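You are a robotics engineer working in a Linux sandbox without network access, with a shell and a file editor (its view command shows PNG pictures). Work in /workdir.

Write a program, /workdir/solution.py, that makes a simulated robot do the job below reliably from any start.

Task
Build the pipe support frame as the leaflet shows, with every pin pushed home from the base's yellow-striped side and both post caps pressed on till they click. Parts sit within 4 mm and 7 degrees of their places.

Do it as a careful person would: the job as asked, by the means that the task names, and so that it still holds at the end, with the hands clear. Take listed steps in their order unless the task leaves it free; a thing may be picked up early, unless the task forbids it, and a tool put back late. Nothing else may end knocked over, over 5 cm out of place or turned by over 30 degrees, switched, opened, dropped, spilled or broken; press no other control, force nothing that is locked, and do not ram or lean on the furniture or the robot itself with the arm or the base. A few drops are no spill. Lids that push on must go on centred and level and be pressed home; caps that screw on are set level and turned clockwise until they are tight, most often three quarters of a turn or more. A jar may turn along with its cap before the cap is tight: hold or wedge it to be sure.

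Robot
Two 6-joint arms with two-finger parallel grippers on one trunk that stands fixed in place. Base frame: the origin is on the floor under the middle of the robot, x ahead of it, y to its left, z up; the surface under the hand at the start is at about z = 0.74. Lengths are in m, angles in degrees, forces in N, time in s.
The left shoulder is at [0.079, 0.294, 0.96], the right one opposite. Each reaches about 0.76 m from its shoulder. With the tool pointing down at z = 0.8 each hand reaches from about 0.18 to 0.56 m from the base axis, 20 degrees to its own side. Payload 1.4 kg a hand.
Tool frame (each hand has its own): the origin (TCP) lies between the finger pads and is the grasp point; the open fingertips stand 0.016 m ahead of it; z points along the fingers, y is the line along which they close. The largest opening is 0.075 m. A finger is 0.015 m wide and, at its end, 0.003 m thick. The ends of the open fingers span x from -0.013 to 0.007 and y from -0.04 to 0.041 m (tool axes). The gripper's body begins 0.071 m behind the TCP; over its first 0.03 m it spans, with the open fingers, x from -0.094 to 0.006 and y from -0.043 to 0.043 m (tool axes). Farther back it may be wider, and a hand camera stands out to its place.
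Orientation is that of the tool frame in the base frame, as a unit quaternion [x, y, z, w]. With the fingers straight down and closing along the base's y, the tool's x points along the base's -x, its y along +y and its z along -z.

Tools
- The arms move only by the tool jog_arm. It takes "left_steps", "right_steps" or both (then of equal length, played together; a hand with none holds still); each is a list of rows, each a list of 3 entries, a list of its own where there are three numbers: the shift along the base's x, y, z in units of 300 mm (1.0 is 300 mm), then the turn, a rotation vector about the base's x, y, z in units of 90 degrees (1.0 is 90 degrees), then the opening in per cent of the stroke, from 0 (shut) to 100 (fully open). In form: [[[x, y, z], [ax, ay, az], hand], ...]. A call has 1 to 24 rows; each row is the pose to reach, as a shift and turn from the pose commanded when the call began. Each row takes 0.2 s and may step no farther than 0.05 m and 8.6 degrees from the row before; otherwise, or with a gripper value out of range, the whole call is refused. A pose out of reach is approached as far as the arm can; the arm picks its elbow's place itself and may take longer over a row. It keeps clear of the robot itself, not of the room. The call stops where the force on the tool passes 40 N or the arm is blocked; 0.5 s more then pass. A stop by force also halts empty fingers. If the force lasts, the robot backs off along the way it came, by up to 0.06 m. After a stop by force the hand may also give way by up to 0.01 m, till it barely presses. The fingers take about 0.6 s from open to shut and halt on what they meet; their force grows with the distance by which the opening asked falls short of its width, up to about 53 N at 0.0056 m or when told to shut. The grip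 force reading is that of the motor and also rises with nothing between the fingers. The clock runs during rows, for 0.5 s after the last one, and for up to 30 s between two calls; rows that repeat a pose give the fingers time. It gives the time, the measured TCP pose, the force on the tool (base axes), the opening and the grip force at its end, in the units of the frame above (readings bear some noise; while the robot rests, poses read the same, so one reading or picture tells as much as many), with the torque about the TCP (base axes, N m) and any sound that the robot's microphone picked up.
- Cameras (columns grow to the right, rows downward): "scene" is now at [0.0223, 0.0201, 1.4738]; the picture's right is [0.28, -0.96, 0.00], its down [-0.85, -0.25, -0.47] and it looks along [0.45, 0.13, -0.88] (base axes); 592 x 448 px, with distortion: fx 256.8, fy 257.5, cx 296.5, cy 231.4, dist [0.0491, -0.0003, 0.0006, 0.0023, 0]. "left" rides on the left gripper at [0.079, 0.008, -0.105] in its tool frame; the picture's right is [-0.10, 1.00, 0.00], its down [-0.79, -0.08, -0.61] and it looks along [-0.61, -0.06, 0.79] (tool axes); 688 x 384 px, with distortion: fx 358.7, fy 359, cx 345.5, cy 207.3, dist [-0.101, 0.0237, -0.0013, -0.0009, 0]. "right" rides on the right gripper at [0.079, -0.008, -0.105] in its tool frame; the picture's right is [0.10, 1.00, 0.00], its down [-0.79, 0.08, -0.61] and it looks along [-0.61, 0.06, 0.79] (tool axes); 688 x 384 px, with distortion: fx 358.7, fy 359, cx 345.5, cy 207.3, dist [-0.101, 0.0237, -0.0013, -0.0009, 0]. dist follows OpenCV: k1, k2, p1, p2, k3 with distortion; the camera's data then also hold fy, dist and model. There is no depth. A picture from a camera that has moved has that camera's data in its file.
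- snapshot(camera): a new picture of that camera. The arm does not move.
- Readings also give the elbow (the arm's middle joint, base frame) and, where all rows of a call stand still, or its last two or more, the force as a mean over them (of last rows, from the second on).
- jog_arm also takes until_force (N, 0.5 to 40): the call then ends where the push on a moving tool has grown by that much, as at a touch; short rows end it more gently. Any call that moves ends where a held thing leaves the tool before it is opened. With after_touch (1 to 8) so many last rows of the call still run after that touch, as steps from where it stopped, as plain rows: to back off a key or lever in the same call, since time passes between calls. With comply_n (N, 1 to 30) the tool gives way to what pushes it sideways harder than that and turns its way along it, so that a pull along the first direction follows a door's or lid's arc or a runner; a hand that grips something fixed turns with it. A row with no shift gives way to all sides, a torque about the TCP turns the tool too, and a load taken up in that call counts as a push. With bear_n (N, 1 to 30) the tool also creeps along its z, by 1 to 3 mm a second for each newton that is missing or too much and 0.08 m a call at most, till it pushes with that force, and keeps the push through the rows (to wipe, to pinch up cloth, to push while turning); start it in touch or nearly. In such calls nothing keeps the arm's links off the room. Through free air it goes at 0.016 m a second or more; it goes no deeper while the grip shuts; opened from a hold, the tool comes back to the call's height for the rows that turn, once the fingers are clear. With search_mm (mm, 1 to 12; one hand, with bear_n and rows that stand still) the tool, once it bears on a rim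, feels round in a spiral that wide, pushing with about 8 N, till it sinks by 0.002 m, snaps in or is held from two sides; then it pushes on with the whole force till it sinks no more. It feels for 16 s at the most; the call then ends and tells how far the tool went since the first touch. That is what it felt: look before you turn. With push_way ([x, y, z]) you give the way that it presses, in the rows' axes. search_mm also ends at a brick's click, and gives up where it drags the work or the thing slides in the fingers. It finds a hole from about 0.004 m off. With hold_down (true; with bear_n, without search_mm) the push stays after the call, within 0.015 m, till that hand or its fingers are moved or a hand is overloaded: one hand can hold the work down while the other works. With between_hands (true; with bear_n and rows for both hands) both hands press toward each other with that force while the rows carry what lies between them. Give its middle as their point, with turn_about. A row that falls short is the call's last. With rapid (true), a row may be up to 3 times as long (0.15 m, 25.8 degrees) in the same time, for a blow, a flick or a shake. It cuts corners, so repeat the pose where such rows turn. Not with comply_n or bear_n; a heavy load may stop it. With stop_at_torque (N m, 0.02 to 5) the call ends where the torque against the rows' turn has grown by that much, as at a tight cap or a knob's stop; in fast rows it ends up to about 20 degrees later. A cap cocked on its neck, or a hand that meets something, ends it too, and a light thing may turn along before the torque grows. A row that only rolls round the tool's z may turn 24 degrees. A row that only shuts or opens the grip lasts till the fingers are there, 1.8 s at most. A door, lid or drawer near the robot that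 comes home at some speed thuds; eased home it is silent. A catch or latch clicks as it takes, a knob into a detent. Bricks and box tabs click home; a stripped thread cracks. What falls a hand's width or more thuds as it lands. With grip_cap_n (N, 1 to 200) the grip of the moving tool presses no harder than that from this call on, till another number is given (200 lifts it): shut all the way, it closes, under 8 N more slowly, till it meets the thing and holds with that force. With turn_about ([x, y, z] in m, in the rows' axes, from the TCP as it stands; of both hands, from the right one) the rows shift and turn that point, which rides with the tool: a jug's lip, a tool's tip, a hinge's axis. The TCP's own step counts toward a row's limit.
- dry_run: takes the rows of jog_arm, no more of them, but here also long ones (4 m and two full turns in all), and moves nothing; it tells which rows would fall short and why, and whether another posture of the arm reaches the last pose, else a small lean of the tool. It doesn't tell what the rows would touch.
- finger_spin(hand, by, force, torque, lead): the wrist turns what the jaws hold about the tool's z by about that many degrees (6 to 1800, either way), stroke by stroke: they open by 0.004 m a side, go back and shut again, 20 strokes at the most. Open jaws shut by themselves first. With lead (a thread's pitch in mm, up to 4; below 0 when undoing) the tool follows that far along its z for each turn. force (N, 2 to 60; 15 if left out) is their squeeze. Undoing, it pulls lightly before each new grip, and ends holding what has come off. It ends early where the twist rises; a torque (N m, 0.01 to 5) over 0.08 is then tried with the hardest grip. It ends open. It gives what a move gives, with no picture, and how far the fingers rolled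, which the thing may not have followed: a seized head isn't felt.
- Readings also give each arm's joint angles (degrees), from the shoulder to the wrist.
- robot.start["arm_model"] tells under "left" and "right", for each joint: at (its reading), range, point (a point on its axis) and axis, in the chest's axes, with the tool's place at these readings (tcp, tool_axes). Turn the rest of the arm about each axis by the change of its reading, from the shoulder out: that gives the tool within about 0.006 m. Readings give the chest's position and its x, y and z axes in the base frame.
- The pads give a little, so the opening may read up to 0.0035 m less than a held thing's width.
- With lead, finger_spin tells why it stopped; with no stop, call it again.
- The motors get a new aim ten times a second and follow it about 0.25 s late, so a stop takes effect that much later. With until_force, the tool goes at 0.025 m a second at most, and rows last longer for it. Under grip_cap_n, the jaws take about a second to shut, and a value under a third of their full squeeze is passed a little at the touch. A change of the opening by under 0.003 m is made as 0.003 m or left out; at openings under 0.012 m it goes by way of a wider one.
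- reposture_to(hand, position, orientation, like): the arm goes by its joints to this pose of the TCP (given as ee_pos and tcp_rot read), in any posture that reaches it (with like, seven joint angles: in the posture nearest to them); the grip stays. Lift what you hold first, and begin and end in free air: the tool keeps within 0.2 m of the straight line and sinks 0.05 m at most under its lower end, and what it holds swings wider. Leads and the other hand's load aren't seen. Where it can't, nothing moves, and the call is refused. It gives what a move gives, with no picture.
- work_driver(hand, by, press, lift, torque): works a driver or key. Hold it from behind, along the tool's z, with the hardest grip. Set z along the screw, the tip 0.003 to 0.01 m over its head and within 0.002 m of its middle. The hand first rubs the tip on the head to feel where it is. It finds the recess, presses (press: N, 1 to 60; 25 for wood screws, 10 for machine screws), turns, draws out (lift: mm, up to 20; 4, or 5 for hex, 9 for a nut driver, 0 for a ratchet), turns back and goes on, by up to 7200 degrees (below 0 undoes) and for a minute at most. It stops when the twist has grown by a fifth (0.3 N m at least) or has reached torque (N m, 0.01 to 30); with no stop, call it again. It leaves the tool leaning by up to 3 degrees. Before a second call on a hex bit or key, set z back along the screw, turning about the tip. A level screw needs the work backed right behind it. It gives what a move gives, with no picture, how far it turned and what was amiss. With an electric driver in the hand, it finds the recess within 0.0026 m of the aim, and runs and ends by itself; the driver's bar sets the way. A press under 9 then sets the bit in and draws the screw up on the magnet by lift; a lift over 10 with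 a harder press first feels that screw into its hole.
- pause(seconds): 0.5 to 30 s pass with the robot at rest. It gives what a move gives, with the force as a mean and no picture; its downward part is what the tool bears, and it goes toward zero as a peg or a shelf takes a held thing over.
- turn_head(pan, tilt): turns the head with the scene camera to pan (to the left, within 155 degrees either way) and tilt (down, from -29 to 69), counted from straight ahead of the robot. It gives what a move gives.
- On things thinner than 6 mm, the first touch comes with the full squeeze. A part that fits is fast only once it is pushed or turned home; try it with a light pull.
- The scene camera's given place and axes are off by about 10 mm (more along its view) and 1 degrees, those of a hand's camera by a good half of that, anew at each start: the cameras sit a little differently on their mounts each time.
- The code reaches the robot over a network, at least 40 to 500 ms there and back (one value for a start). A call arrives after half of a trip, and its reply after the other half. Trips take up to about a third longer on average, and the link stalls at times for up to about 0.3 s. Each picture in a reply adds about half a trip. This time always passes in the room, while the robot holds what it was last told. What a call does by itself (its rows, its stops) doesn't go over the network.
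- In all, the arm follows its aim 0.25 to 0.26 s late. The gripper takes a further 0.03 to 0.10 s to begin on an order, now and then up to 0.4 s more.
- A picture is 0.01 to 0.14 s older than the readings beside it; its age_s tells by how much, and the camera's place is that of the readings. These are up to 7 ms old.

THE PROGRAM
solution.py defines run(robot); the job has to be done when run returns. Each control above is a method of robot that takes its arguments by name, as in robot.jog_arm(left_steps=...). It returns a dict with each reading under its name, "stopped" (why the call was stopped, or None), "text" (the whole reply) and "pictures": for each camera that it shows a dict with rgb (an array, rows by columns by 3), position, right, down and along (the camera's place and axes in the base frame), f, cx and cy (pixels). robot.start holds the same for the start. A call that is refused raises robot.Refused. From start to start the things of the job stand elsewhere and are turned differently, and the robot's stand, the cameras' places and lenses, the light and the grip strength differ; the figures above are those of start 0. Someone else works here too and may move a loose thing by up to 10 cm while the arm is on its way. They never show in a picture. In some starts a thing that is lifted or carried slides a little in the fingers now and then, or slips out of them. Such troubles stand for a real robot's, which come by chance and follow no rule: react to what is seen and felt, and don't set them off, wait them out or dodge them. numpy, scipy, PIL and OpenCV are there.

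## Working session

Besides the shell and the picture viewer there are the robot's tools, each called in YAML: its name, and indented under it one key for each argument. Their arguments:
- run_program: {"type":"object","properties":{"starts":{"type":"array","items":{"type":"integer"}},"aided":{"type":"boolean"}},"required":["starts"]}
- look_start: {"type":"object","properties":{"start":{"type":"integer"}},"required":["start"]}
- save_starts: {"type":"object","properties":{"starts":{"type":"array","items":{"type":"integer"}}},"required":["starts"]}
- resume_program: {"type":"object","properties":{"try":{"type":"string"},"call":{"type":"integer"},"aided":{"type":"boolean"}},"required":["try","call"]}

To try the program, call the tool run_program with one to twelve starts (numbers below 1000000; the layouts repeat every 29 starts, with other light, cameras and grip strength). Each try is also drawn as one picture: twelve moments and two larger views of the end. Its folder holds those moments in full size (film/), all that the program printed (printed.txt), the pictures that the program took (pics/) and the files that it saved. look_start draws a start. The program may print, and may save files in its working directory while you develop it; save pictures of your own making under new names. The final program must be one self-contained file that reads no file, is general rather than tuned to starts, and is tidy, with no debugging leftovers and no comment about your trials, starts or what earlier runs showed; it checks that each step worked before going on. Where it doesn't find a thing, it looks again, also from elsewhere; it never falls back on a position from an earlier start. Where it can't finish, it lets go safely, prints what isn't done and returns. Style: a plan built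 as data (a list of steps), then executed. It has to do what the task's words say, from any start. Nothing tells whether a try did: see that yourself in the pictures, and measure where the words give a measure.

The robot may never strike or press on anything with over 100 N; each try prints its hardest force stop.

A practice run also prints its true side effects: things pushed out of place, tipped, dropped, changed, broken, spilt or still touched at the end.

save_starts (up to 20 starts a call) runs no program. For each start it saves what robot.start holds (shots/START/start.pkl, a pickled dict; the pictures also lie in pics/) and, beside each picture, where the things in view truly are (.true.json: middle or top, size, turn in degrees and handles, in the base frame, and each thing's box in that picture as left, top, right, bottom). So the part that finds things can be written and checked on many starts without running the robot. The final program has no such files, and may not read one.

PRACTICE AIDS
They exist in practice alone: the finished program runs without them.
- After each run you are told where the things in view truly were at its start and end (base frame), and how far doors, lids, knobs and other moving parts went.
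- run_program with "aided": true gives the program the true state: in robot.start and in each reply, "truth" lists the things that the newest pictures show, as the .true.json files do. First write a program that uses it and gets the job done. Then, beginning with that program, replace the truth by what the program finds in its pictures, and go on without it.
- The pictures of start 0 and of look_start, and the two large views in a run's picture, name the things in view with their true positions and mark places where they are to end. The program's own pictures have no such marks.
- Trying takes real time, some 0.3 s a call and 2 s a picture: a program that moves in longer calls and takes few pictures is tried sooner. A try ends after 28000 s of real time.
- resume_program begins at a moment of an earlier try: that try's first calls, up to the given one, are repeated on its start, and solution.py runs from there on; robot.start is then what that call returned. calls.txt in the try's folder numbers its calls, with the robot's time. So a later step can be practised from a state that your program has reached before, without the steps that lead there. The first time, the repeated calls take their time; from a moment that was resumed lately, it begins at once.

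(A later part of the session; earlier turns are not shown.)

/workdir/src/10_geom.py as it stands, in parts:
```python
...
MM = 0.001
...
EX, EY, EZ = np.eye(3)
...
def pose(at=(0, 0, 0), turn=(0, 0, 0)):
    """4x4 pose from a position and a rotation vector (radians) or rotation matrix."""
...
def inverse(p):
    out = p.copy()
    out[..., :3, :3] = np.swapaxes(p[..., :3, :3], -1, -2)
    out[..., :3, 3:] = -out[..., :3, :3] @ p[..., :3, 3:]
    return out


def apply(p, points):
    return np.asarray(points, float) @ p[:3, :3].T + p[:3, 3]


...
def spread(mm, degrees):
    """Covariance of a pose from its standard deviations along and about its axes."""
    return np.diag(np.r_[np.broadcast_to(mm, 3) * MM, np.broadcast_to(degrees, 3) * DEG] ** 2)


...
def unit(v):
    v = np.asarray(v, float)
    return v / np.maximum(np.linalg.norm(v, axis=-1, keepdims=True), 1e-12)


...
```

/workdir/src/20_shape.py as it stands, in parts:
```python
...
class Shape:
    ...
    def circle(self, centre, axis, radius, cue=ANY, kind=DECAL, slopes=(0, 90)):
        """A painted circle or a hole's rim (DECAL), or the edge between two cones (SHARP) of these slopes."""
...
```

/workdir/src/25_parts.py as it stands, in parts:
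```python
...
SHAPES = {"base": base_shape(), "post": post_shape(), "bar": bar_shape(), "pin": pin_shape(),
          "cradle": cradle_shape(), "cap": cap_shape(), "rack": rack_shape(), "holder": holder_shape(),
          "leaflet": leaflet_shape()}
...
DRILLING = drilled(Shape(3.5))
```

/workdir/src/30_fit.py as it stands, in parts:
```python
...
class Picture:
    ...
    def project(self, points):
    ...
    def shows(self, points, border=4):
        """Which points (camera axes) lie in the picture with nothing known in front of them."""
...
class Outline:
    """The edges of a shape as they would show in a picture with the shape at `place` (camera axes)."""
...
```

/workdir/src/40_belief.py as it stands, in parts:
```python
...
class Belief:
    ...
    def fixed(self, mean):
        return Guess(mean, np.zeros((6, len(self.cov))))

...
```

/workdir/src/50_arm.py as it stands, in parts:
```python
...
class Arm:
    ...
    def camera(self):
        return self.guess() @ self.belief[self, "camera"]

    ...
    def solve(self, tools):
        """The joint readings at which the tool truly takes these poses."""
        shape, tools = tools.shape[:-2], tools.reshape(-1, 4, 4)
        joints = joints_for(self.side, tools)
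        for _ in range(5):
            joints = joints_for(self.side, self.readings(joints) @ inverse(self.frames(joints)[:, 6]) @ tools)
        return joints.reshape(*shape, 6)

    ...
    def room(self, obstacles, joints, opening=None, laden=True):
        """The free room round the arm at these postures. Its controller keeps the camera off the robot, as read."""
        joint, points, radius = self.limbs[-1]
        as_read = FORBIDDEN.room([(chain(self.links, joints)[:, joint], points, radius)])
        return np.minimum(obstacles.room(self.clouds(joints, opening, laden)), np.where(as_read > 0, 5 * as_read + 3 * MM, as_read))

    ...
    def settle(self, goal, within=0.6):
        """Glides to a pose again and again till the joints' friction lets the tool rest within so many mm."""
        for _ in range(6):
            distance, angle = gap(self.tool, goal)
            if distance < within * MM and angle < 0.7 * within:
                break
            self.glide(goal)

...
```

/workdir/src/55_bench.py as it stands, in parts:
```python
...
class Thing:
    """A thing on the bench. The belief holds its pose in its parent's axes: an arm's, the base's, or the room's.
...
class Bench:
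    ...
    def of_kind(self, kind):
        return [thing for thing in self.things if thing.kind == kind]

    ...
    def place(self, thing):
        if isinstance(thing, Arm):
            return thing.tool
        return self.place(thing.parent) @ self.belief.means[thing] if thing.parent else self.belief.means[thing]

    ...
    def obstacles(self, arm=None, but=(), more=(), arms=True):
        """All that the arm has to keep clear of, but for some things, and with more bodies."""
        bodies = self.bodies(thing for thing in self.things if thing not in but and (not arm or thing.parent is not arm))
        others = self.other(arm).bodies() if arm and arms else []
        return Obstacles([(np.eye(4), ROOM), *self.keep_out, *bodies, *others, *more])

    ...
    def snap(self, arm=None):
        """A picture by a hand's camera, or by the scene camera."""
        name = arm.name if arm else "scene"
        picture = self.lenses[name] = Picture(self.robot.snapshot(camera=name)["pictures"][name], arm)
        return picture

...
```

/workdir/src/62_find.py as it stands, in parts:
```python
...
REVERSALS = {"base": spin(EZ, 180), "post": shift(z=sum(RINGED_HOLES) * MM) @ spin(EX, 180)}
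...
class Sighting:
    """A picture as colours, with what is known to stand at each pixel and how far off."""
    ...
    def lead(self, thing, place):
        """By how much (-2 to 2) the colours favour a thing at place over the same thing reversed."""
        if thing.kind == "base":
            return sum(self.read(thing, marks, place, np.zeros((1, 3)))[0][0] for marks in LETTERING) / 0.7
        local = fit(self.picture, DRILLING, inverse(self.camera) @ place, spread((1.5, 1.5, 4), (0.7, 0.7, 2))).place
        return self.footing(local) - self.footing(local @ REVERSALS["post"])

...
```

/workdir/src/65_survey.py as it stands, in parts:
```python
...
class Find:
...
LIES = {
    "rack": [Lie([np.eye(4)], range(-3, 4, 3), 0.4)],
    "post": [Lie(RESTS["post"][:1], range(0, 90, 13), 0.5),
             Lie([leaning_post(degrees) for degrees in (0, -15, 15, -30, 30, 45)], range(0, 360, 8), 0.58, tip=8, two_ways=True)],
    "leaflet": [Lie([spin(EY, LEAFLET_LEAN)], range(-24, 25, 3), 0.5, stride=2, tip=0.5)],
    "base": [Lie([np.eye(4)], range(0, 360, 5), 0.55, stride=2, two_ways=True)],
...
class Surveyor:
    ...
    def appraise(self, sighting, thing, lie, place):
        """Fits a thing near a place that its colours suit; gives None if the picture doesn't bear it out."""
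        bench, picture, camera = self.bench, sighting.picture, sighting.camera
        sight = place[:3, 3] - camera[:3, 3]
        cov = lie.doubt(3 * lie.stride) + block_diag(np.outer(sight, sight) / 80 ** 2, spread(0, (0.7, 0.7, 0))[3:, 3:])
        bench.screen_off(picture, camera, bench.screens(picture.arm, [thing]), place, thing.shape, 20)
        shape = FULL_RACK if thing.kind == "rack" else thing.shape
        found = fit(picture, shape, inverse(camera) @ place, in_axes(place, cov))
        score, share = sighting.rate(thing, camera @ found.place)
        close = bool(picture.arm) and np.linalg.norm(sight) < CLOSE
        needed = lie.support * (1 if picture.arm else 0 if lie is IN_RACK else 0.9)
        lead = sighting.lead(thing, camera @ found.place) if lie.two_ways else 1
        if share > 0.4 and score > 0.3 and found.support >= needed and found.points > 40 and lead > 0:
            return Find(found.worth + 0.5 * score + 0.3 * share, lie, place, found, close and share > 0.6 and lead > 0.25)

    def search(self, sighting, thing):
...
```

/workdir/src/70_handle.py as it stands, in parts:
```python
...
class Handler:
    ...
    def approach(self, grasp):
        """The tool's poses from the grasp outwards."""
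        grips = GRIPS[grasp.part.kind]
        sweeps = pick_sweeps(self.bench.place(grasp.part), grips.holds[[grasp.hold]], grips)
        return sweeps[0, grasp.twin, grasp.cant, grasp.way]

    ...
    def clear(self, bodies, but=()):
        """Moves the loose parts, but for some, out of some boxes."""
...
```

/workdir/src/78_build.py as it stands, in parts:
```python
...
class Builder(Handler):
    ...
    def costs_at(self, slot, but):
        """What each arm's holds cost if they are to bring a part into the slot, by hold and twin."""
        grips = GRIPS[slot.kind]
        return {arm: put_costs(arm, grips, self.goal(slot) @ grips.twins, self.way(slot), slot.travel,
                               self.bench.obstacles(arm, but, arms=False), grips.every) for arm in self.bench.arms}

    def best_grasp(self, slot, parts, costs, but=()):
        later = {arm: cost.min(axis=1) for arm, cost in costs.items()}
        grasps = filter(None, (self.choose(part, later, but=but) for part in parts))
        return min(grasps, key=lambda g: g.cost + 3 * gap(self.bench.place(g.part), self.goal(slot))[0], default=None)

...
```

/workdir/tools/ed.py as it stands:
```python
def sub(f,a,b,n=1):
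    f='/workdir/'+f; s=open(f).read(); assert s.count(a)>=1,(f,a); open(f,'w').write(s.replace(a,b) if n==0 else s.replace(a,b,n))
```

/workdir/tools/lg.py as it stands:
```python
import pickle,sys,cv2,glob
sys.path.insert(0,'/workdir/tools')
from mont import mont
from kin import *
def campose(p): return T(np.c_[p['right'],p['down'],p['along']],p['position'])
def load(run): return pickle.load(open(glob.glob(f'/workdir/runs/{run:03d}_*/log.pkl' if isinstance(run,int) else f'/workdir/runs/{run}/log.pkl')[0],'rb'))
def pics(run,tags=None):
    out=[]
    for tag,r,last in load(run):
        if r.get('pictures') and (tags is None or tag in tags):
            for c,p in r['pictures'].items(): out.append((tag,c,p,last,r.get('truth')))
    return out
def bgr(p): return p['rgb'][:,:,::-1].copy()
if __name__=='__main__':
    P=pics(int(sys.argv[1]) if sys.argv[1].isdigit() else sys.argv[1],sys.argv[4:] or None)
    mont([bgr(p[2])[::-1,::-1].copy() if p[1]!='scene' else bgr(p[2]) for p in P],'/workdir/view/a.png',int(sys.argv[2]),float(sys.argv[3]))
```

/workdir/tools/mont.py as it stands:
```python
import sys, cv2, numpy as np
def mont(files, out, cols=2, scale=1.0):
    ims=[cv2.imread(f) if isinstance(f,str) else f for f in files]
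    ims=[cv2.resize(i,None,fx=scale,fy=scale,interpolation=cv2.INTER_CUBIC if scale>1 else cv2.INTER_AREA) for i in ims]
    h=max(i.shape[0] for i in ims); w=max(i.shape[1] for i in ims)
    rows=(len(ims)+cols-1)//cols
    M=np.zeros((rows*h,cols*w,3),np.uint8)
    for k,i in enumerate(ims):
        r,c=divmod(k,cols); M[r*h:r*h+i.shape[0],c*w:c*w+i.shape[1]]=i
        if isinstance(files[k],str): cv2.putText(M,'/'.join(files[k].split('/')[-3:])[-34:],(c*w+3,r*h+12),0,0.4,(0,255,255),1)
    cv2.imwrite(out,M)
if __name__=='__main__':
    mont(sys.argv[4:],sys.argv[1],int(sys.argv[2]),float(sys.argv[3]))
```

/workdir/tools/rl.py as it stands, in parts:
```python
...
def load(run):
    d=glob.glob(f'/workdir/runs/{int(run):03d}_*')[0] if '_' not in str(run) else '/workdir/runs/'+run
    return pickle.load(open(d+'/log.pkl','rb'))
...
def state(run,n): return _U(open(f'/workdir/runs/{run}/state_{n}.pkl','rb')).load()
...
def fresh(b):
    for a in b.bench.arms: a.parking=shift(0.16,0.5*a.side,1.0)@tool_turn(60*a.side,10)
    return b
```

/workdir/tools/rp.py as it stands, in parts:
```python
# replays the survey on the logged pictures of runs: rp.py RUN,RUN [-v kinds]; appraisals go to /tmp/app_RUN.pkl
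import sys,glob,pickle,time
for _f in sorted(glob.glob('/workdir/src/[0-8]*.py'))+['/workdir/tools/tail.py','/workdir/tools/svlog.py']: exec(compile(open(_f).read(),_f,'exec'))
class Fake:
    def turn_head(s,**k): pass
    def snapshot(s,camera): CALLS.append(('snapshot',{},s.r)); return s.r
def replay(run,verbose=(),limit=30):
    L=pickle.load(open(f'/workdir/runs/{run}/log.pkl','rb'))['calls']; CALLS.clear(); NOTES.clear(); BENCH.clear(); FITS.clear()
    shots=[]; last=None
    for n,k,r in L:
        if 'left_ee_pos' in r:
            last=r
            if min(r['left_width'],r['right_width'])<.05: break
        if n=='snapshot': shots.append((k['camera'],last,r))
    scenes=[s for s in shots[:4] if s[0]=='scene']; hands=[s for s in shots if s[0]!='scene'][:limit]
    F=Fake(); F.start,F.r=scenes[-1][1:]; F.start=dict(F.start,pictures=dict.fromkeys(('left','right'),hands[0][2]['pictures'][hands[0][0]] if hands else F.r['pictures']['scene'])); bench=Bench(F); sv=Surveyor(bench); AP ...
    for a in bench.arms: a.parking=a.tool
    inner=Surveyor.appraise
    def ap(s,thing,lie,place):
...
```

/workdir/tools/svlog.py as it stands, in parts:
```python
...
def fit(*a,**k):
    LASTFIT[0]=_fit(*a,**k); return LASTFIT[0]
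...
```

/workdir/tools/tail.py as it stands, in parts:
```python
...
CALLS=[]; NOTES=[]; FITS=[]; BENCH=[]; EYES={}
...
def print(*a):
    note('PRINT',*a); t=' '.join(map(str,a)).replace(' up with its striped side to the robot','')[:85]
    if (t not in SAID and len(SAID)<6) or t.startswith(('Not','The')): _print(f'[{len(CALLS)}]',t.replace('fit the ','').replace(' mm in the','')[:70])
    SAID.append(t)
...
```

```bash
cd /workdir; cat > /tmp/v4.py <<'E'
from rp import *
from rp import _print,_rate
tiles=[]
for run in sys.argv[1].split(','):
    D=pickle.load(open(f'/workdir/runs/{run}/log.pkl','rb')); L=D['calls']; CALLS.clear(); BENCH.clear()
    foot,top=(((.405,.23,.761),(.353,.396,.761)) if int(run.split('start')[1])%29==15 else ((.554,.195,.75),(.714,.165,.848)))
    z=unit(np.subtract(top,foot)); y=unit(np.cross(EZ,z)); P=pose(np.mean([foot,top],0)-.095*z,np.c_[np.cross(y,z),y,z])
    F=Fake(); last=None; out=[]
    for i,(n,k,r) in enumerate(L[:200]):
        if 'left_ee_pos' in r: last=r
        if n=='snapshot' and i in D['eyes']:
            F.r=r; F.start=dict(last,pictures=dict.fromkeys(('left','right'),r['pictures'][k['camera']])); bench=Bench(F); bench.eye=lambda p,E=D['eyes'][i]:bench.belief.fixed(E)
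            arm={'left':bench.arms[0],'right':bench.arms[1],'scene':None}[k['camera']]; p=bench.snap(arm); th=Thing('post'); sv=Surveyor(bench)
            if not p.shows(apply(inverse(D['eyes'][i])@P,[(0,0,.06),(0,0,.13)])).all(): continue
            s=Sighting(bench,p); pair=[]
            for Q in (P,P@REVERSALS['post']):
                sv.appraise(s,th,LIES['post'][1],Q); f=LASTFIT[0]; ld=s.lead(th,s.camera@f.place)
                im=r['pictures'][k['camera']]['rgb'].copy(); c=p.project(apply(f.place,np.array([[0,0,.1]])))[0].astype(int)
                Z=3; big=cv2.resize(im,None,fx=Z,fy=Z,interpolation=cv2.INTER_CUBIC)
                for q in Outline(p,SHAPES['post'],f.place).pixels: cv2.circle(big,tuple(int(v) for v in (q+.5)*Z),1,(0,255,0),-1)
                big=cv2.copyMakeBorder(big,500,500,500,500,cv2.BORDER_CONSTANT); x,y=np.clip(c,0,[688,384])*Z+500; t=big[y-400:y+400,x-400:x+400].copy()
                cv2.putText(t,f'{f.support:.2f} {ld:+.2f}',(10,40),0,1.2,(255,255,0),2); pair.append(t)
            if f.support>.55 and np.linalg.norm(f.place[:3,3])<.46 and ld>.3: tiles+=pair
cv2.imwrite('/tmp/v4.png',np.vstack([np.hstack(tiles[i:i+2]) for i in range(0,min(4,len(tiles)),2)])[...,::-1])
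E
tools/py /tmp/v4.py 018_start131
```

```text
(no output)
```

View /tmp/v4.png

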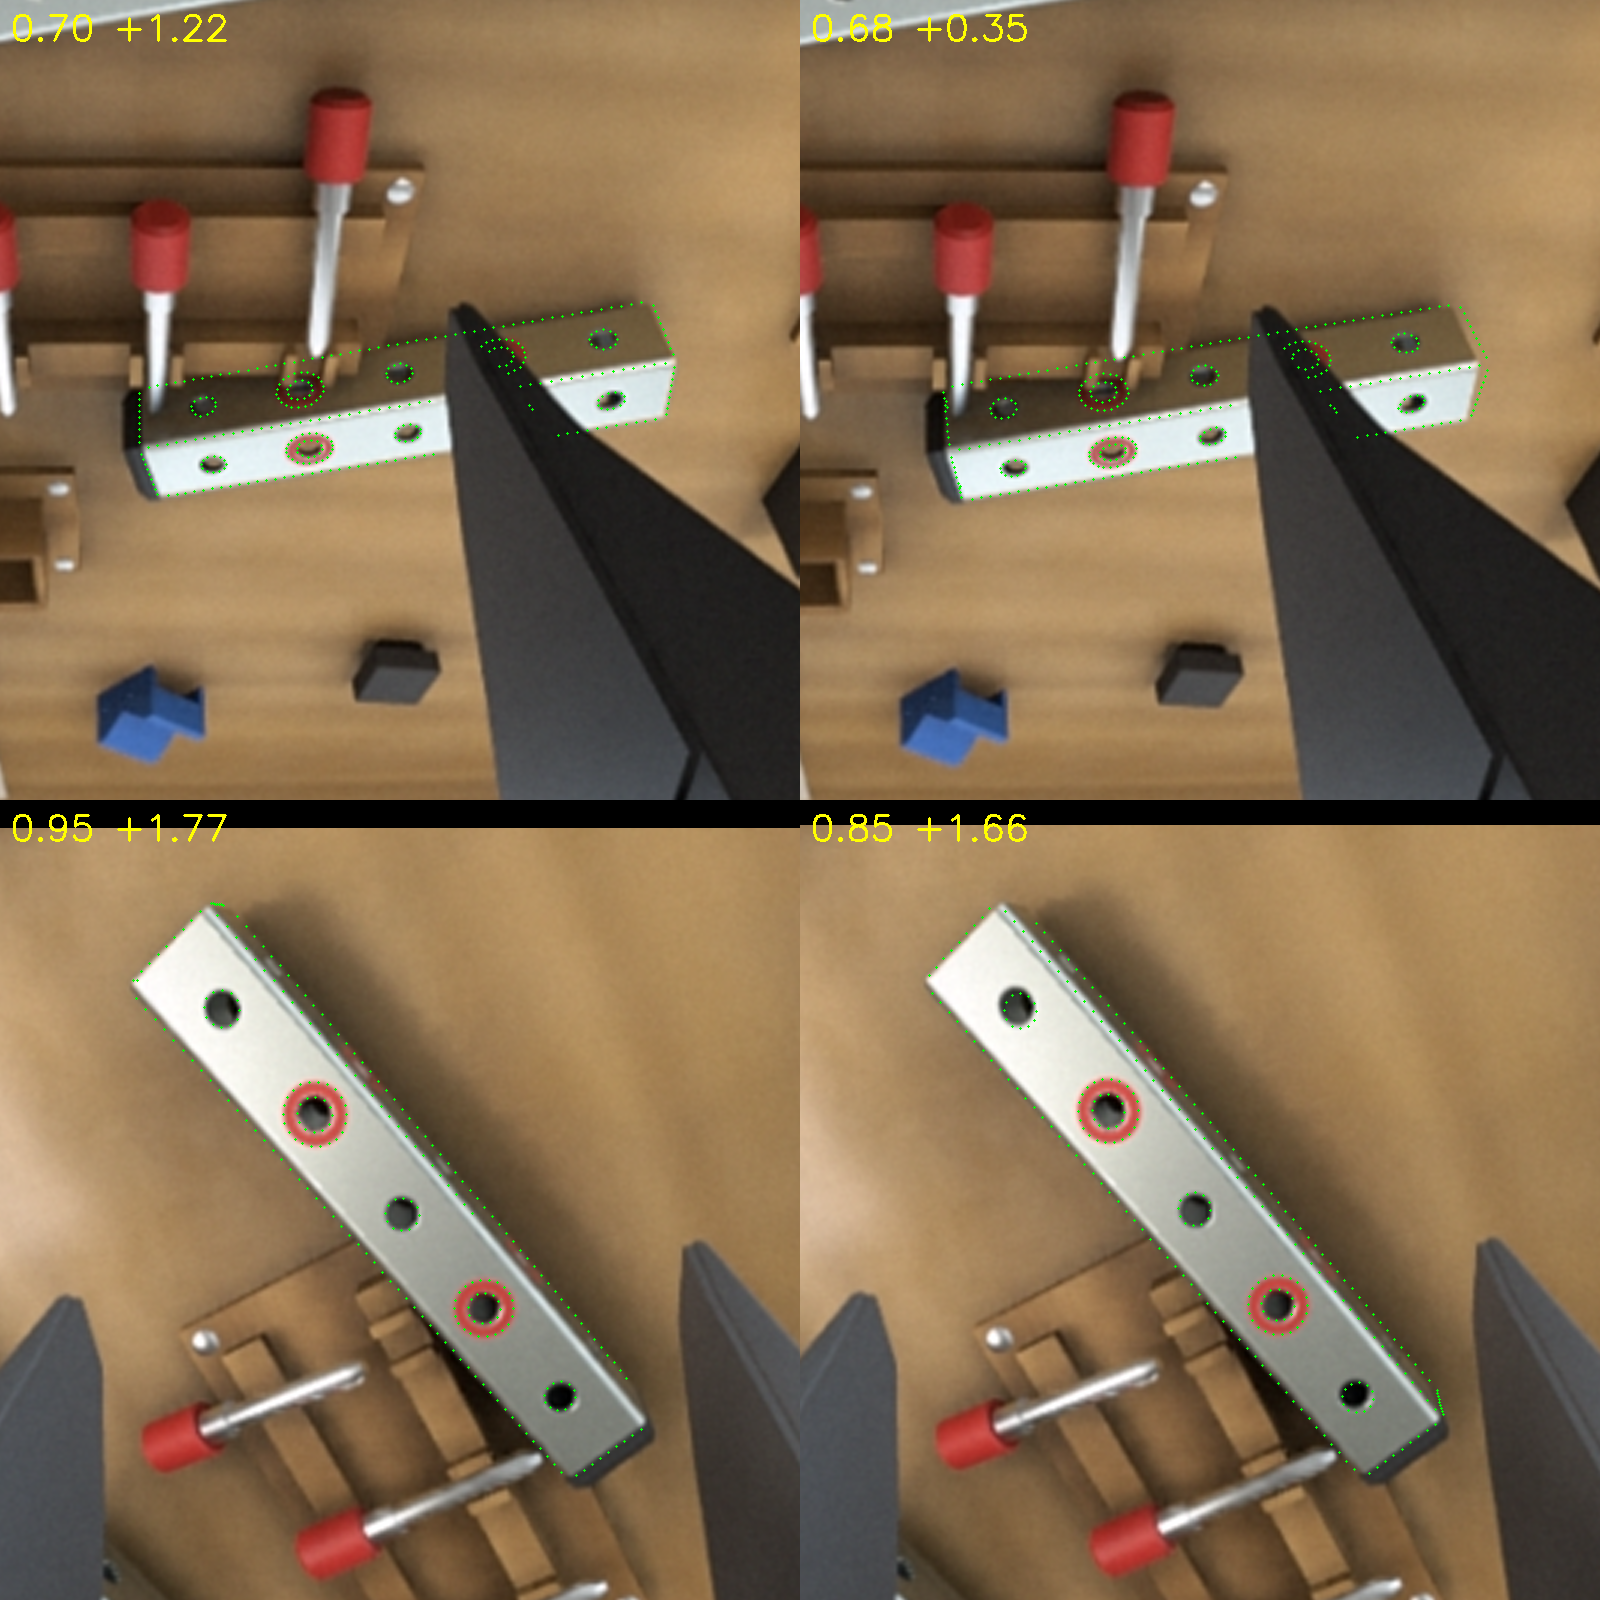

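```bash
cd /workdir; cat > /tmp/e.py <<'E'
import sys; sys.path.insert(0,'/workdir/tools')
from ed import sub
sub('src/62_find.py','''        local = fit(self.picture, DRILLING, inverse(self.camera) @ place, spread((1.5, 1.5, 4), (0.7, 0.7, 2))).place
''','''        local = inverse(self.camera) @ place
        local = settle(self.picture, DRILLING, local, local, spread(20, (10, 10, 2))).place
''')
E
tools/py /tmp/e.py; tools/py /tmp/v3.py 018_start97,015_start68,019_start160,018_start131,016_start102,015_start73
```

```text
018_start97 l0.62 0.74/+0.14 0.72/+0.00 | l0.57 0.00/+0.00 0.81/+0.05 | r0.61 0.79/-0.08 0.67/+0.03 | r0.93 0.62/+0.16 0.58/-0.16 | l0.57 0.85/+0.42 0.78/-0.48 | l0.44 0.89/+0.65 0.81/-0.60 | l0.40 0.82/+0.81 0.68/-0.82 | l0.40 0.88/+0.89 0.76/-0.80 | l0.38 0.89/+1.64 0.85/-1.64 | l0.39 0.78/+1.62 0.83/-1.55 | r0.84 0.77/-0.03 0.68/-0.13 | r0.67 0.82/+0.03 0.78/-0.01 | r0.66 0.81/-0.69 0.73/+0.67 | r0.68 0.80/+0.29 0.75/-0.29 | r0.76 0.79/+0.45 0.73/-0.45 | r0.78 0.69/+0.21 0.59/-0.13 | r0.41 0.84/+0.92 0.71/+0.41 | r0.54 0.79/+0.00 0.79/+0.00 | r0.48 0.77/+0.27 0.76/-0.23 | r0.47 0.77/+0.35 0.75/-0.29
015_start68 l0.59 0.82/+0.00 0.69/+0.00 | r0.66 0.73/+0.20 0.69/-0.18 | r0.59 0.65/+0.45 0.62/-0.48 | l0.36 0.80/+0.52 0.71/-0.54 | r0.74 0.64/+0.50 0.61/-0.50 | l0.33 0.82/+0.67 0.70/-0.69 | l0.27 0.75/+0.80 0.71/-0.79
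019_start160 l0.26 0.69/+0.99 0.68/-0.98 | l0.38 0.74/+0.91 0.64/-0.85 | l0.29 0.80/+1.07 0.82/-1.02 | l0.30 0.81/+0.69 0.83/-0.47 | l0.33 0.84/+1.21 0.86/-1.13 | l0.30 0.82/+0.31 0.85/-0.30 | l0.28 0.80/+1.03 0.81/-0.97 | l0.30 0.79/+0.80 0.81/-0.85 | l0.19 0.62/+0.00 0.80/+0.00 | l0.16 0.65/+0.00 0.76/+0.00
018_start131 l0.26 0.72/+1.00 0.71/-1.00 | l0.42 0.70/+0.41 0.60/-0.16 | r0.85 0.79/-0.00 0.66/+0.01 | r0.84 0.70/-0.00 0.67/+0.01 | l0.33 0.83/+1.61 0.81/-1.55 | l0.33 0.85/+1.61 0.87/-1.57 | l0.39 0.76/+1.63 0.65/-1.61
016_start102 l0.27 0.74/+0.64 0.72/-0.63 | l0.37 0.87/+0.38 0.80/-0.30 | r0.82 0.40/+0.07 0.62/-0.01 | l0.42 0.86/+0.54 0.69/-0.42
015_start73 l0.27 0.69/+0.85 0.68/-0.85 | l0.36 0.83/+0.32 0.76/-0.33 | r0.88 0.44/+0.01 0.58/+0.00 | r0.78 0.59/+0.01 0.67/+0.01 | l0.31 0.75/+0.00 0.75/+0.00 | l0.33 0.81/+1.02 0.79/-0.93 | l0.35 0.75/+0.85 0.87/-0.52 | l0.31 0.79/+0.33 0.82/-0.26
```

```bash
cd /workdir; cat > /tmp/e.py <<'E'
import sys; sys.path.insert(0,'/workdir/tools')
from ed import sub
sub('src/65_survey.py','''        lead = sighting.lead(thing, camera @ found.place) if lie.two_ways else 1
        if share > 0.4 and score > 0.3 and found.support >= needed and found.points > 40 and lead > 0:
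            return Find(found.worth + 0.5 * score + 0.3 * share, lie, place, found, close and share > 0.6 and lead > 0.25)
''','''        if share > 0.4 and score > 0.3 and found.support >= needed and found.points > 40:
            lead = sighting.lead(thing, camera @ found.place) if lie.two_ways else 0
            sure = close and share > 0.6 and (lead > 0.3 or not lie.two_ways)
            return Find(found.worth + 0.5 * score + 0.3 * share + 0.2 * min(lead, 0), lie, place, found, sure)
''')
E
tools/py /tmp/e.py; cat /tmp/sc.py | head -30; (timeout 550 tools/py tools/rp.py 018_start97,019_start160,019_start117,017_start94 > /tmp/a.txt 2>&1 & timeout 550 tools/py tools/rp.py 018_start131,015_start68,019_start118,019_start119 > /tmp/b.txt 2>&1; wait); cat /tmp/a.txt /tmp/b.txt
```

```text
from rp import *
from rp import _print
for run in sys.argv[1].split(','): 
    import io,contextlib
    b=io.StringIO()
    with contextlib.redirect_stdout(b): replay(run,limit=0)
    l=b.getvalue().split('\n')
    _print(run,[x for x in l[0].split('; ') if any(w in x for w in('MISS','FALSE',':')) or ('post' in x and 't0/0' not in x)],l[1][:12])
018_start97 scene survey [-4.  7.  0.] 1 pics post d5 y-1 t55/59; cap d8 y-0 t0/0
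   end 65s survey [-4.  5. -0.] 26 pics post d6 y12 t58/59
019_start160 scene survey [9. 2. 0.] 1 pics post d9 y-2 t0/0; post d15 y32 t87/90
   end 67s survey [ 2. -4. -1.] 28 pics 
019_start117 scene survey [11.  8.  0.] 1 pics pin d8 y-1 t90/90; pin d7 y-2 t90/90; post d7 y-2 t0/0; bar d11 y0 t0/0; cradle d10 y-2 t0/0
   end 61s survey [ 6.  6. -0.] 24 pics pin d5 y2 t80/90
017_start94 scene survey [13. 13.  0.] 1 pics pin d6 y1 t90/90; post d8 y1 t0/0; cradle d6 y2 t0/0; cap d2 y6 t0/0
   end 49s survey [ 7.  9. -1.] 22 pics pin d2 y-1 t95/90
018_start131 scene survey [ 0.  5. -0.] 1 pics post d10 y-1 t0/0; post d15 y-11 t87/90
   end 75s survey [-0. -1. -1.] 26 pics post d3 y-20 t89/90; pin d6 y1 t66/75
015_start68 scene survey [-18.   3.  -0.] 1 pics pin d8 y-0 t90/90; pin d7 y-0 t90/90; pin d7 y0 t90/90; post d11 y38 t120/59; cradle d10 y3 t0/0; MISS cap [0.59, 0.42, 0.75]; cap:1
   end 87s survey [-0.  3. -0.] 26 pics 
019_start118 scene survey [-13.   9.  -0.] 1 pics pin d6 y-0 t90/90; post d7 y1 t0/0; bar d8 y-1 t0/0; cradle d7 y1 t0/0
   end 56s survey [-6. -2. -0.] 22 pics 
019_start119 scene survey [6. 3. 0.] 1 pics post d6 y2 t0/0
   end 43s survey [ 6.  1. -0.] 23 pics 
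```

```bash
cd /workdir; cat tools/rl.py; ls runs/019_start145; tools/n 019_start145 0 2000 | tail -30
```

```text
import sys,pickle,glob,numpy as np
sys.path.insert(0,'/workdir/tools')
from dev import *
np.set_printoptions(precision=1,suppress=True,linewidth=200)
def load(run):
    d=glob.glob(f'/workdir/runs/{int(run):03d}_*')[0] if '_' not in str(run) else '/workdir/runs/'+run
    return pickle.load(open(d+'/log.pkl','rb'))
def rd(r,n): return pose(r[n+'_ee_pos'],Rotation.from_quat(r[n+'_tcp_rot']).as_matrix())
import dev
class _U(pickle.Unpickler):
    def persistent_load(s,i):
        if i.startswith('S:'): return SHAPES[i[2:]]
        if i.startswith('C:'): return getattr(dev,i[2:])
        return (lambda p:np.ones(p.shape[:-1],bool)) if i=='lambda' else None
def state(run,n): return _U(open(f'/workdir/runs/{run}/state_{n}.pkl','rb')).load()
def plan_view(bench,extra=(),pts=(),name='a'):
    S=900; im=np.full((int(.85*S),int(1.5*S),3),255,np.uint8); px=lambda p:np.c_[(.75-p[:,1])*S,(.9-p[:,0])*S].astype(np.int32)
    def dr(bodies,col,t=1):
        for P,bulk in bodies:
            for b in bulk: cv2.polylines(im,[cv2.convexHull(px(apply(P,list(itertools.product(*b)))))],True,col,t)
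    dr(extra,(200,200,255)); dr([(np.eye(4),ROOM[:1])]+bench.keep_out,(150,150,150)); dr(bench.bodies(bench.things),(0,0,0),2)
    for p in pts: cv2.circle(im,tuple(px(np.array([p]))[0].tolist()),3,(0,160,0),-1)
    cv2.imwrite(f'/workdir/view/{name}.png',cv2.resize(im,None,fx=.7,fy=.7,interpolation=cv2.INTER_AREA))
def fresh(b):
    for a in b.bench.arms: a.parking=shift(0.16,0.5*a.side,1.0)@tool_turn(60*a.side,10)
    return b
calls.txt
film
film.png
log.pkl
notes.txt
pics
printed.txt
solution.py
state_449.pkl
state_455.pkl
state_459.pkl
state_463.pkl
state_467.pkl
[407] travel left [0.303, -0.002, 0.828]
[411] !! ["left hand out of reach, approached as far as the arm can: row 8 (row 8: the arm would meet the robot's body; short by 0.01 m and 3.0 degrees)"]
[413]      truth-belief pin [ 1. -2. -1.] tilt 92 92.2 yaw -85.0 -83.2
[417]      truth-belief pin [-1. -5.  0.] tilt 90 89.6 yaw -84.0 -83.7
[417]   doubts_at_mouth -> [0.92]
[443]   probe -> short -2.3 side [-0.   0.3  0.8]
[445] travel left [0.385, 0.11, 0.963]
[449]   inspect -> pin at 65 mm in the right post [0.4 0.8 2. ]
[449] mount ======== lower crossbar
[449] take left bar cost 5.9 hold 5 [-58.   0.  18.] lean 0 twin 0 cant 0 way 0
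[449] travel left [0.215, 0.336, 0.814]
[449] PRINT fit the lower crossbar: the left hand has no room
[452] travel left [0.16, 0.5, 1.0]
[455] mount ======== lower crossbar
[455] take left bar cost 6.0 hold 5 [-58.   0.  18.] lean 0 twin 0 cant 0 way 0
[455] travel left [0.215, 0.336, 0.814]
[455] PRINT fit the lower crossbar: the left hand has no room
[459] mount ======== lower crossbar
[459] take left bar cost 6.0 hold 5 [-58.   0.  18.] lean 0 twin 0 cant 0 way 0
[459] travel left [0.215, 0.336, 0.814]
[459] PRINT fit the lower crossbar: the left hand has no room
[463] mount ======== lower crossbar
[463] take left bar cost 6.0 hold 5 [-58.   0.  18.] lean 0 twin 0 cant 0 way 0
[463] travel left [0.215, 0.336, 0.814]
[463] PRINT fit the lower crossbar: the left hand has no room
[467] mount ======== lower crossbar
[467] take left bar cost 6.0 hold 5 [-58.   0.  18.] lean 0 twin 0 cant 0 way 0
[467] travel left [0.215, 0.336, 0.814]
[467] PRINT fit the lower crossbar: the left hand has no room
[469] PRINT Not done: fit the lower crossbar; fit the cradle on the lower crossbar; fit the pin at 135 mm in the left post; fit the pin at 135 mm in the right post; fit t
```

```bash
cd /workdir; cat > /tmp/t.py <<'E'
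import sys; sys.path.insert(0,'/workdir/tools')
from rl import *
for run,n in (('019_start145',449),('019_start119',None)):
    if n is None: n=sorted(int(f.split('_')[-1][:-4]) for f in glob.glob(f'/workdir/runs/{run}/state_*.pkl'))[0]
    b=state(run,n); b=fresh(b); bench=b.bench
    slot=[s for s in b.slots if not s.part][0]; parts=[p for p in bench.of_kind(slot.kind) if p.loose]
    g=b.best_grasp(slot,parts,b.costs_at(slot,parts)); arm=g.arm; A=b.approach(g)
    print(run,g.cost,A[3].round(2).tolist(),arm.width,arm.opening)
    for o in (44,60,75):
        print(o,arm.room(bench.obstacles(arm),arm.solve(A),o)/MM, arm.room(bench.obstacles(arm,[g.part]),arm.solve(A),o)/MM)
E
tools/py /tmp/t.py; sed -n 1,114p src/27_robot.py
```

```text
# ---------------------------------------------------------------- the robot's build (mm)

TABLE = 0.74
STROKE = 75
DOWN = spin(EY, 180)
REST = np.array([0, 0, 90, 0, 90, 0])
JOINT_LOW = np.array([-120, -60, 22, -88, 15, -118])
JOINT_HIGH = np.array([120, 118, 175, 88, 165, 118])
LEVERS = np.array([0.45, 0.45, 0.38, 0.28, 0.2, 0.14]) * DEG
STIFFNESS = np.array([4.7, 6, 6, 0.3, 0.3, 0.3])
FREE_LAG = np.array([0.5, 0.8, 1, 2.2, 2.2, 1.2])
MOUNTS = {"left": pose(np.array([79.25, 7.56, -105.39]) * MM, np.array([-28.46, -31.33, 91.77]) * DEG),
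          "right": pose(np.array([79.25, -7.71, -103.74]) * MM, np.array([-30.57, -27.7, 81.12]) * DEG)}
FINGER_PROFILE = ((7, 16), (-3, 16), (-55, -30), (-94, -38), (-94, -56), (7, -56))
GRIPPER_BODY = (-94, 7), (-44, 44), (-88, -55)
# Limbs as (joint that carries it, end, end, radius), with the arm at rest and its shoulder on y = 0.
LIMBS = ((1, (80, 0, 1000), (80, 0, 1224), 50), (2, (80, 0, 1224), (140, 0, 1284), 50),
         (2, (140, 0, 1284), (325, 0, 1284), 42), (3, (325, 0, 1290), (399, 0, 1345), 38),
         (4, (395, 0, 1284), (420, 0, 1284), 36), (5, (420, 0, 1284), (462, 0, 1284), 30),
         (5, (452, 0, 1250), (452, 0, 1175), 11), (5, (460, -6, 1161), (460, 6, 1161), 16))
# The robot's stand, its camera pole, the table top and the room's bounds, in m.
ROOM = np.array([((-0.3, 0.162), (-0.44, 0.44), (0.78, 0.86)), ((-0.07, 0.01), (-0.04, 0.04), (0.86, 1.6)),
                 ((-0.07, 0.08), (-0.09, 0.09), (1.38, 1.6)), ((-1, 2), (-2, 2), (0, TABLE)),
                 ((0.9, 2), (-2, 2), (0, 2)), ((-1, 2), (0.9, 2), (0, 2)), ((-1, 2), (-2, -0.85), (0, 2))])
TRUNK = np.array([((-0.3, 0.18), (-0.46, 0.46), (0.7, 0.972))])
STAND = box(*ROOM[0] / MM)


def tool_turn(yaw, pitch):
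    """The tool pointing down, then pitched forward and turned about the vertical."""
    return spin(EZ, yaw) @ spin(EY, -pitch) @ DOWN


def rest_frames(side):
    """The six joints' frames (z along the axis) and the tool's, with the arm at rest; side is 1 for the left."""
    points = (60, 0, 960), (80, 0, 960), (80, 0, 1224), (325, 0, 1284), (399, 0, 1284), (399, 0, 1284), (565.3, 0, 1240)
    turns = (spin(EX, 90 + 90 * side), *[spin(EX, -90)] * 3, spin(EX, 90 - 90 * side), spin(EY, -90 * side), spin(EY, 90))
    return np.array([shift(y=0.3 * side) @ shift(*np.array(p) * MM) @ t for p, t in zip(points, turns)])


def chain(links, joints):
    """The frames of the six joints and of the tool, for each row of joint angles."""
    angles = (np.atleast_2d(joints) - REST) * DEG
    turns = np.tile(np.eye(4), (len(angles), 6, 1, 1))
    turns[..., 0, 0] = turns[..., 1, 1] = np.cos(angles)
    turns[..., 1, 0], turns[..., 0, 1] = np.sin(angles), -np.sin(angles)
    frames = [np.eye(4)]
    for j in range(6):
        frames.append(frames[-1] @ links[j] @ turns[:, j])
    return np.stack(frames[1:] + [frames[-1] @ links[6]], axis=1)


def joints_for(side, tools):
    """Joint angles of the flawless arm for each tool pose; out of reach, the arm is stretched."""
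    x, z = tools[:, :3, 0], tools[:, :3, 2]
    wrist = tools[:, :3, 3] - 0.1663 * z - 0.044 * x - [0.06, 0.3 * side, 0.96]
    out = unit(wrist * [1, 1, 0])
    pitch = np.arctan2(-z[:, 2], (z * out).sum(1))
    sideways = np.arcsin(np.clip((z * np.cross(EZ, out)).sum(1), -1, 1))
    r, v = (wrist * out).sum(1) - 0.02 - 0.074 * np.cos(pitch), wrist[:, 2] + 0.074 * np.sin(pitch)
    upper, fore = 0.264, np.hypot(0.245, 0.06)
    bend = np.arccos(np.clip((r * r + v * v - upper ** 2 - fore ** 2) / (2 * upper * fore), -1, 1))
    shoulder = np.arctan2(r, v) - np.arctan2(fore * np.sin(bend), upper + fore * np.cos(bend))
    elbow = bend + np.arctan2(0.06, 0.245)
    level = -np.sin(pitch)[:, None] * out - np.cos(pitch)[:, None] * EZ
    roll = np.arctan2((x * np.cross(z, level)).sum(1), (x * level).sum(1))
    return np.column_stack([-side * np.arctan2(out[:, 1], out[:, 0]), shoulder, elbow,
                            pitch - shoulder - elbow + np.pi / 2, np.pi / 2 + side * sideways, -side * roll]) / DEG


def joint_slack(joints):
    return np.minimum(joints - JOINT_LOW, JOINT_HIGH - joints).min(axis=-1)


def finger_thickness(z):
    return np.interp(z, (-56, -46, -14, 16), (27, 22, 8, 3))


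def hand_skin(opening):
    """Points all over the fingers and the gripper's body, in tool axes."""
    rim = np.vstack([beads(a, b, 8 if max(a[1], b[1]) > 0 else 14)[1:]
                     for a, b in zip(FINGER_PROFILE, FINGER_PROFILE[1:] + FINGER_PROFILE[:1])])
    x, z = np.vstack([rim, [(-5, 0), (-10, -15), (-25, -18), (-10, -35), (-30, -35)]]).T
    fingers = [np.column_stack([x, side * (opening / 2 + depth * finger_thickness(z)), z])
               for side in (-1, 1) for depth in (0, 1)]
    return np.vstack(fingers + [box_edges(GRIPPER_BODY, 18), [(x, 0, -55) for x in range(-80, 0, 16)]]) * MM


@lru_cache(maxsize=None)
def hand_shape(opening):
    """The fingers as their own camera sees them, in tool axes."""
    s = Shape(2.5, ((-24, 7), (-opening / 2 - 8, opening / 2 + 8), (-3, 16)),
              ((-60, 7), (-opening / 2 - 16, opening / 2 + 16), (-30, -3)),
              ((-94, 7), (-opening / 2 - 27, opening / 2 + 27), (-56, -30)), GRIPPER_BODY)
    for side in (-1, 1):
        tip_out, tip_in, back, slope, knee, root = (
            np.array([x, side * (y + opening / 2), z]) for x, y, z in
            ((6.04, 2.9, 14.15), (6.04, 0.12, 14.15), (-5.8, -0.36, 12.63), (-40.19, 1.43, -25), (6.79, 7.37, -14),
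             (6.62, 21.04, -46)))
        for a, b, out in ((tip_out, knee, side * EY), (knee, root, side * EY), (back, slope, -side * EY),
                          (tip_in, back, -side * EY), (tip_in, tip_out, (0.8, 0, 0.6))):
            s.line(a, b, (0.6, 0, -0.8), out, cue=DARKER, kind=s.DECAL)
    return s


@lru_cache(maxsize=None)
def hand_solids(opening):
    tip = ((7, 16), (-4, 16), (7, -14), (-37, -14))
    wedge = ((7, -14), (-37, -14), (-56, -30), (7, -56), (-56, -56))
    heel = ((-50, -29), (-94, -37), (-94, -56), (-50, -56))
    return [Solid([np.array([x, side * (opening / 2 + y), z]) * MM for x, z in piece for y in (0, finger_thickness(z))])
            for side in (-1, 1) for piece in (tip, wedge, heel)] + [box(*GRIPPER_BODY)]Traceback (most recent call last):
  File "/tmp/t.py", line 5, in <module>
    b=state(run,n); b=fresh(b); bench=b.bench
                      ~~~~~^^^
  File "/workdir/tools/rl.py", line 25, in fresh
    for a in b.bench.arms: a.parking=shift(0.16,0.5*a.side,1.0)@tool_turn(60*a.side,10)
             ^^^^^^^
AttributeError: 'tuple' object has no attribute 'bench'
```

```bash
cd /workdir; cat tools/tail.py; cat tools/dev.py
```

```text
# ---- development only
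import pickle, time, traceback, zlib
np.set_printoptions(precision=2, suppress=True, linewidth=200)
KIND={'frame base':'base','frame post':'post','frame crossbar':'bar','frame pin':'pin','pipe cradle':'cradle','post cap':'cap'}
CALLS=[]; NOTES=[]; FITS=[]; BENCH=[]; EYES={}
def note(*a): NOTES.append(f'[{len(CALLS)}] '+' '.join(str(x) for x in a))
class Logged:
    def __init__(s,robot): s.robot=robot; s.start=robot.start; s.Refused=robot.Refused
    def __getattr__(s,name):
        def call(**kw):
            r=getattr(s.robot,name)(**kw); CALLS.append((name,kw,r))
            extra=[l for l in r['text'].split('\n') if any(w in l for w in ('heard','stopped','reach','thud','left the'))and not l.startswith('stops so far')]
            if extra: note('!!',extra)
            if name=='snapshot' and 'truth' in r and BENCH: compare(r['truth'])
            return r
        return call
def true_pose(t):
    k=KIND[t['name']]; h={'pin':0,'base':.0285,'post':.095,'bar':.015,'cradle':.015,'cap':.0115}[k]
    P=pose(t['centre'])@spin(EZ,t['yaw'])
    if k=='pin': return P@spin(EZ,90)@spin(EY,t['tilt']-90)
    return P@spin(EX,t['tilt'])@shift(z=-h)
MID={'pin':0,'base':.0285,'post':.095,'bar':.015,'cradle':.015,'cap':.0115}
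LAST={}
def compare(T):
    b=BENCH[0]
    for arm in b.arms:
        if arm.load:
            P=b.place(arm.load)@shift(z=MID[arm.load.kind]); c=[t for t in T if KIND.get(t['name'])==arm.load.kind]
            if c:
                t=min(c,key=lambda t:np.linalg.norm(t['centre']-P[:3,3]))
                ax=P[:3,0 if arm.load.kind=='pin' else 2]
                note('     truth-belief',arm.load.kind,((t['centre']-P[:3,3])/MM).round(0),'tilt',t['tilt'],round(np.degrees(np.arccos(ax[2])),1),'yaw',t['yaw'],round(heading(P)-90*(arm.load.kind=='pin'),1))
def mmdeg(s): return np.r_[s[:3]/MM,s[3:]/DEG].round(1)
_match=Bench.match
def match(self,picture,thing,slack=0):
    eye=self.eye(picture); prior=(eye.inverse()@self.guess(thing)).mean
    f=_match(self,picture,thing,slack); EYES[picture.call]=eye.mean
    if f.points>=12:
        FITS.append(dict(call=picture.call,kind=thing.kind,prior=prior,place=f.place,support=f.support,points=f.points,surprise=f.surprise,wide=np.ndim(slack)>0,held=isinstance(thing.parent,Arm),eye=picture.arm and picture.arm.name,blockers=[(p,[x.corners for x in so],m) for p,so,m in picture.blockers]))
        if not np.ndim(slack): note('   fit',picture.call+1,picture.arm and picture.arm.name,thing.kind,'held' if isinstance(thing.parent,Arm) else '',f'n{f.points} sup {f.support:.2f} sur {f.surprise:.1f}',mmdeg(step_between(prior,f.place)))
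    return f
Bench.match=match
_snap=Bench.snap
def snap(self,arm=None):
    p=_snap(self,arm); p.call=len(CALLS)-1; return p
Bench.snap=snap
_follow=Bench.follow
def follow(self,pictures,thing,slack):
    a=self.belief.means[thing]; m=_follow(self,pictures,thing,slack)
    if m: note('  MOVED',thing.kind,mmdeg(step_between(a,self.belief.means[thing])))
    return m
Bench.follow=follow
def traced(cls,name,show=lambda *a:'',after=None):
    old=getattr(cls,name)
    def new(self,*a,**k):
        if show: note(name,show(self,*a))
        r=old(self,*a,**k)
        if after: note(' ',name,'->',after(self,r,*a))
        return r
    setattr(cls,name,new)
xyz=lambda g:g[:3,3].round(3).tolist()
traced(Arm,'travel',lambda s,g,*a:f'{s.name} {xyz(g)}')
traced(Arm,'probe',None,lambda s,r,g,w,*a:f'short {r/MM:.1f} side {(np.cross((g-s.tool)[:3,3],w)/MM).round(1)}')
traced(Arm,'lean',None,lambda s,r,t,p,f:f'{np.linalg.norm(f):.0f} N read {r[s.name+"_wrist_force"]} off {mmdeg(step_between(t,s.tool))}')
traced(Handler,'take',lambda s,g:f'{g.arm.name} {g.part.kind} cost {g.cost:.1f} hold {g.hold} {(GRIPS[g.part.kind].holds[g.hold]@pose(PAD))[:3,3]*1000} lean {np.degrees(np.arccos(-GRIPS[g.part.kind].holds[g.hold][2,2])):.0f} twin {g.twin} cant {g.cant} way {g.way}')
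traced(Handler,'set_down',lambda s,a,p:f'{a.load.kind} {xyz(p)}')
traced(Builder,'mount',lambda s,sl:'======== '+sl.name)
traced(Builder,'inspect',None,lambda s,r,sl:f'{sl.name} {np.round(r,1)}')
traced(Builder,'doubts_at_mouth',None,lambda s,r,*a:np.round(np.array(r)/MM,2))
traced(Builder,'ease',None,lambda s,r,p:f'{xyz(p)} {heading(p):.0f} {r:.1f}')
traced(Mover,'haul',lambda s,h:f'======== {xyz(h.path[0])} {heading(h.path[0]):.0f} to {xyz(h.path[-1])} {heading(h.path[-1]):.0f}',lambda s,r,h:f'{xyz(s.bench.place(s.base))} {heading(s.bench.place(s.base)):.1f}')
traced(Mover,'felt',None,lambda s,r,h:r.round(3).tolist())
_print=print
SAID=[]
def print(*a):
    note('PRINT',*a); t=' '.join(map(str,a)).replace(' up with its striped side to the robot','')[:85]
    if (t not in SAID and len(SAID)<6) or t.startswith(('Not','The')): _print(f'[{len(CALLS)}]',t.replace('fit the ','').replace(' mm in the','')[:70])
    SAID.append(t)
_init=Bench.__init__
def init(self,robot): _init(self,robot); BENCH.append(self)
Bench.__init__=init
def dump():
    for n,k,r in CALLS:
        for p in r.get('pictures',{}).values():
            if n!='snapshot': p.pop('rgb',None)
    pickle.dump(dict(calls=CALLS,fits=FITS,eyes=EYES),open('log.pkl','wb')); open('notes.txt','w').write('\n'.join(NOTES)+'\n')
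_run=run
def run(robot):
    t0=time.process_time()
    try: _run(Logged(robot))
    except Exception: note(traceback.format_exc()); _print(traceback.format_exc()[-600:])
    finally: _print('cpu',round(time.process_time()-t0),'calls',len(CALLS)); dump()
BUILDER=[]; DUMPS=[0]
_binit=Builder.__init__
def binit(self,*a): _binit(self,*a); BUILDER.append(self)
Builder.__init__=binit
class _P(pickle.Pickler):
    def persistent_id(s,o):
        if isinstance(o,Shape): return ([k for k,v in SHAPES.items() if v is o]+[None])[0] and 'S:'+[k for k,v in SHAPES.items() if v is o][0]
        if isinstance(o,Logged): return 'robot'
        if isinstance(o,type) and o.__name__ in globals() and globals()[o.__name__] is o and o.__module__==Arm.__module__: return 'C:'+o.__name__
        if type(o).__name__=='function' and o.__name__=='<lambda>': return 'lambda'
_sinit=Setback.__init__
def sinit(self,*a):
    Exception.__init__(self,*a)
    if DUMPS[0]<8 and BUILDER:
        import sys
        DUMPS[0]+=1; loc={k:v for k,v in sys._getframe(1).f_locals.items() if not callable(v)}
        try: _P(open(f'state_{len(CALLS)}.pkl','wb')).dump((BUILDER[0],loc))
        except Exception as e: note('dump failed',e)
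Setback.__init__=sinit
import glob,sys,os
sys.path.insert(0,'/workdir/tools')
import lg, kin
from mont import mont
for _f in sorted(glob.glob('/workdir/src/[0-8]*.py')): exec(compile(open(_f).read(),_f,'exec'))
np.set_printoptions(precision=2,suppress=True,linewidth=170)
def tpose(t):
    z={'frame pin':t['centre'][2]}.get(t['name'],t['foot_top_z'][0])
    return pose((*t['centre'][:2],z),EZ*t['yaw']*DEG)
def draw(pic,items,scale=3,crop=True,pad=25,size=None,flip=True):
    im=cv2.resize(pic.rgb[:,:,::-1],None,fx=scale,fy=scale,interpolation=cv2.INTER_CUBIC)
    im=(255*(im/255.)**0.8).astype(np.uint8); allp=[]
    for k,(shape,place) in enumerate(items):
        o=Outline(pic,shape,place); allp.append(o.pixels)
        for p in o.pixels: cv2.circle(im,tuple(int(round(v)) for v in ((p+.5)*scale-.5)*8),8 if scale>=2 else 4,[(0,255,0),(255,0,255),(0,255,255),(255,255,0)][k%4],-1,cv2.LINE_AA,3)
    A=np.vstack(allp) if allp else []
    if crop and len(A):
        lo=np.maximum(A.min(0)-pad,0)*scale; hi=(A.max(0)+pad)*scale
        im=im[int(lo[1]):int(hi[1]),int(lo[0]):int(hi[0])]
    if size: 
        s=min(size[0]/im.shape[1],size[1]/im.shape[0]); im=cv2.resize(im,None,fx=s,fy=s,interpolation=cv2.INTER_AREA)
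    return im[::-1,::-1].copy() if flip else im
def mmdeg(s): return np.r_[s[:3]/MM,s[3:]/DEG]
```

```bash
cd /workdir; sed -i 's/b=state(run,n); b=fresh(b)/b=state(run,n)[0]; b=fresh(b)/' /tmp/t.py; tools/py /tmp/t.py
```

```text
019_start145 5.905329529031328 [[-0.03, -1.0, -0.0, 0.22], [-1.0, 0.03, -0.0, 0.34], [0.0, 0.0, -1.0, 0.81], [0.0, 0.0, 0.0, 1.0]] 75.1 75
44 [3.9 3.9 3.9 8.3] [3.9 3.9 3.9 8.3]
60 [-4.1 -4.1 -4.1  2.4] [-4.1 -4.1 -4.1  2.4]
75 [-11.6 -11.6 -11.6  -3.9] [-11.6 -11.6 -11.6  -3.9]
019_start119 5.343600773872397 [[0.04, 0.99, -0.15, 0.22], [0.96, 0.0, 0.28, -0.3], [0.27, -0.16, -0.95, 0.81], [0.0, 0.0, 0.0, 1.0]] 74.89999999999999 75
44 [ 2.6  4.5  6.7 10.1] [ 2.6  4.5  6.7 10.1]
60 [-5.3 -3.4 -1.2  2.2] [-5.3 -3.4 -1.2  2.2]
75 [-12.7 -10.8  -8.6  -5.2] [-12.7 -10.8  -8.6  -5.2]
```

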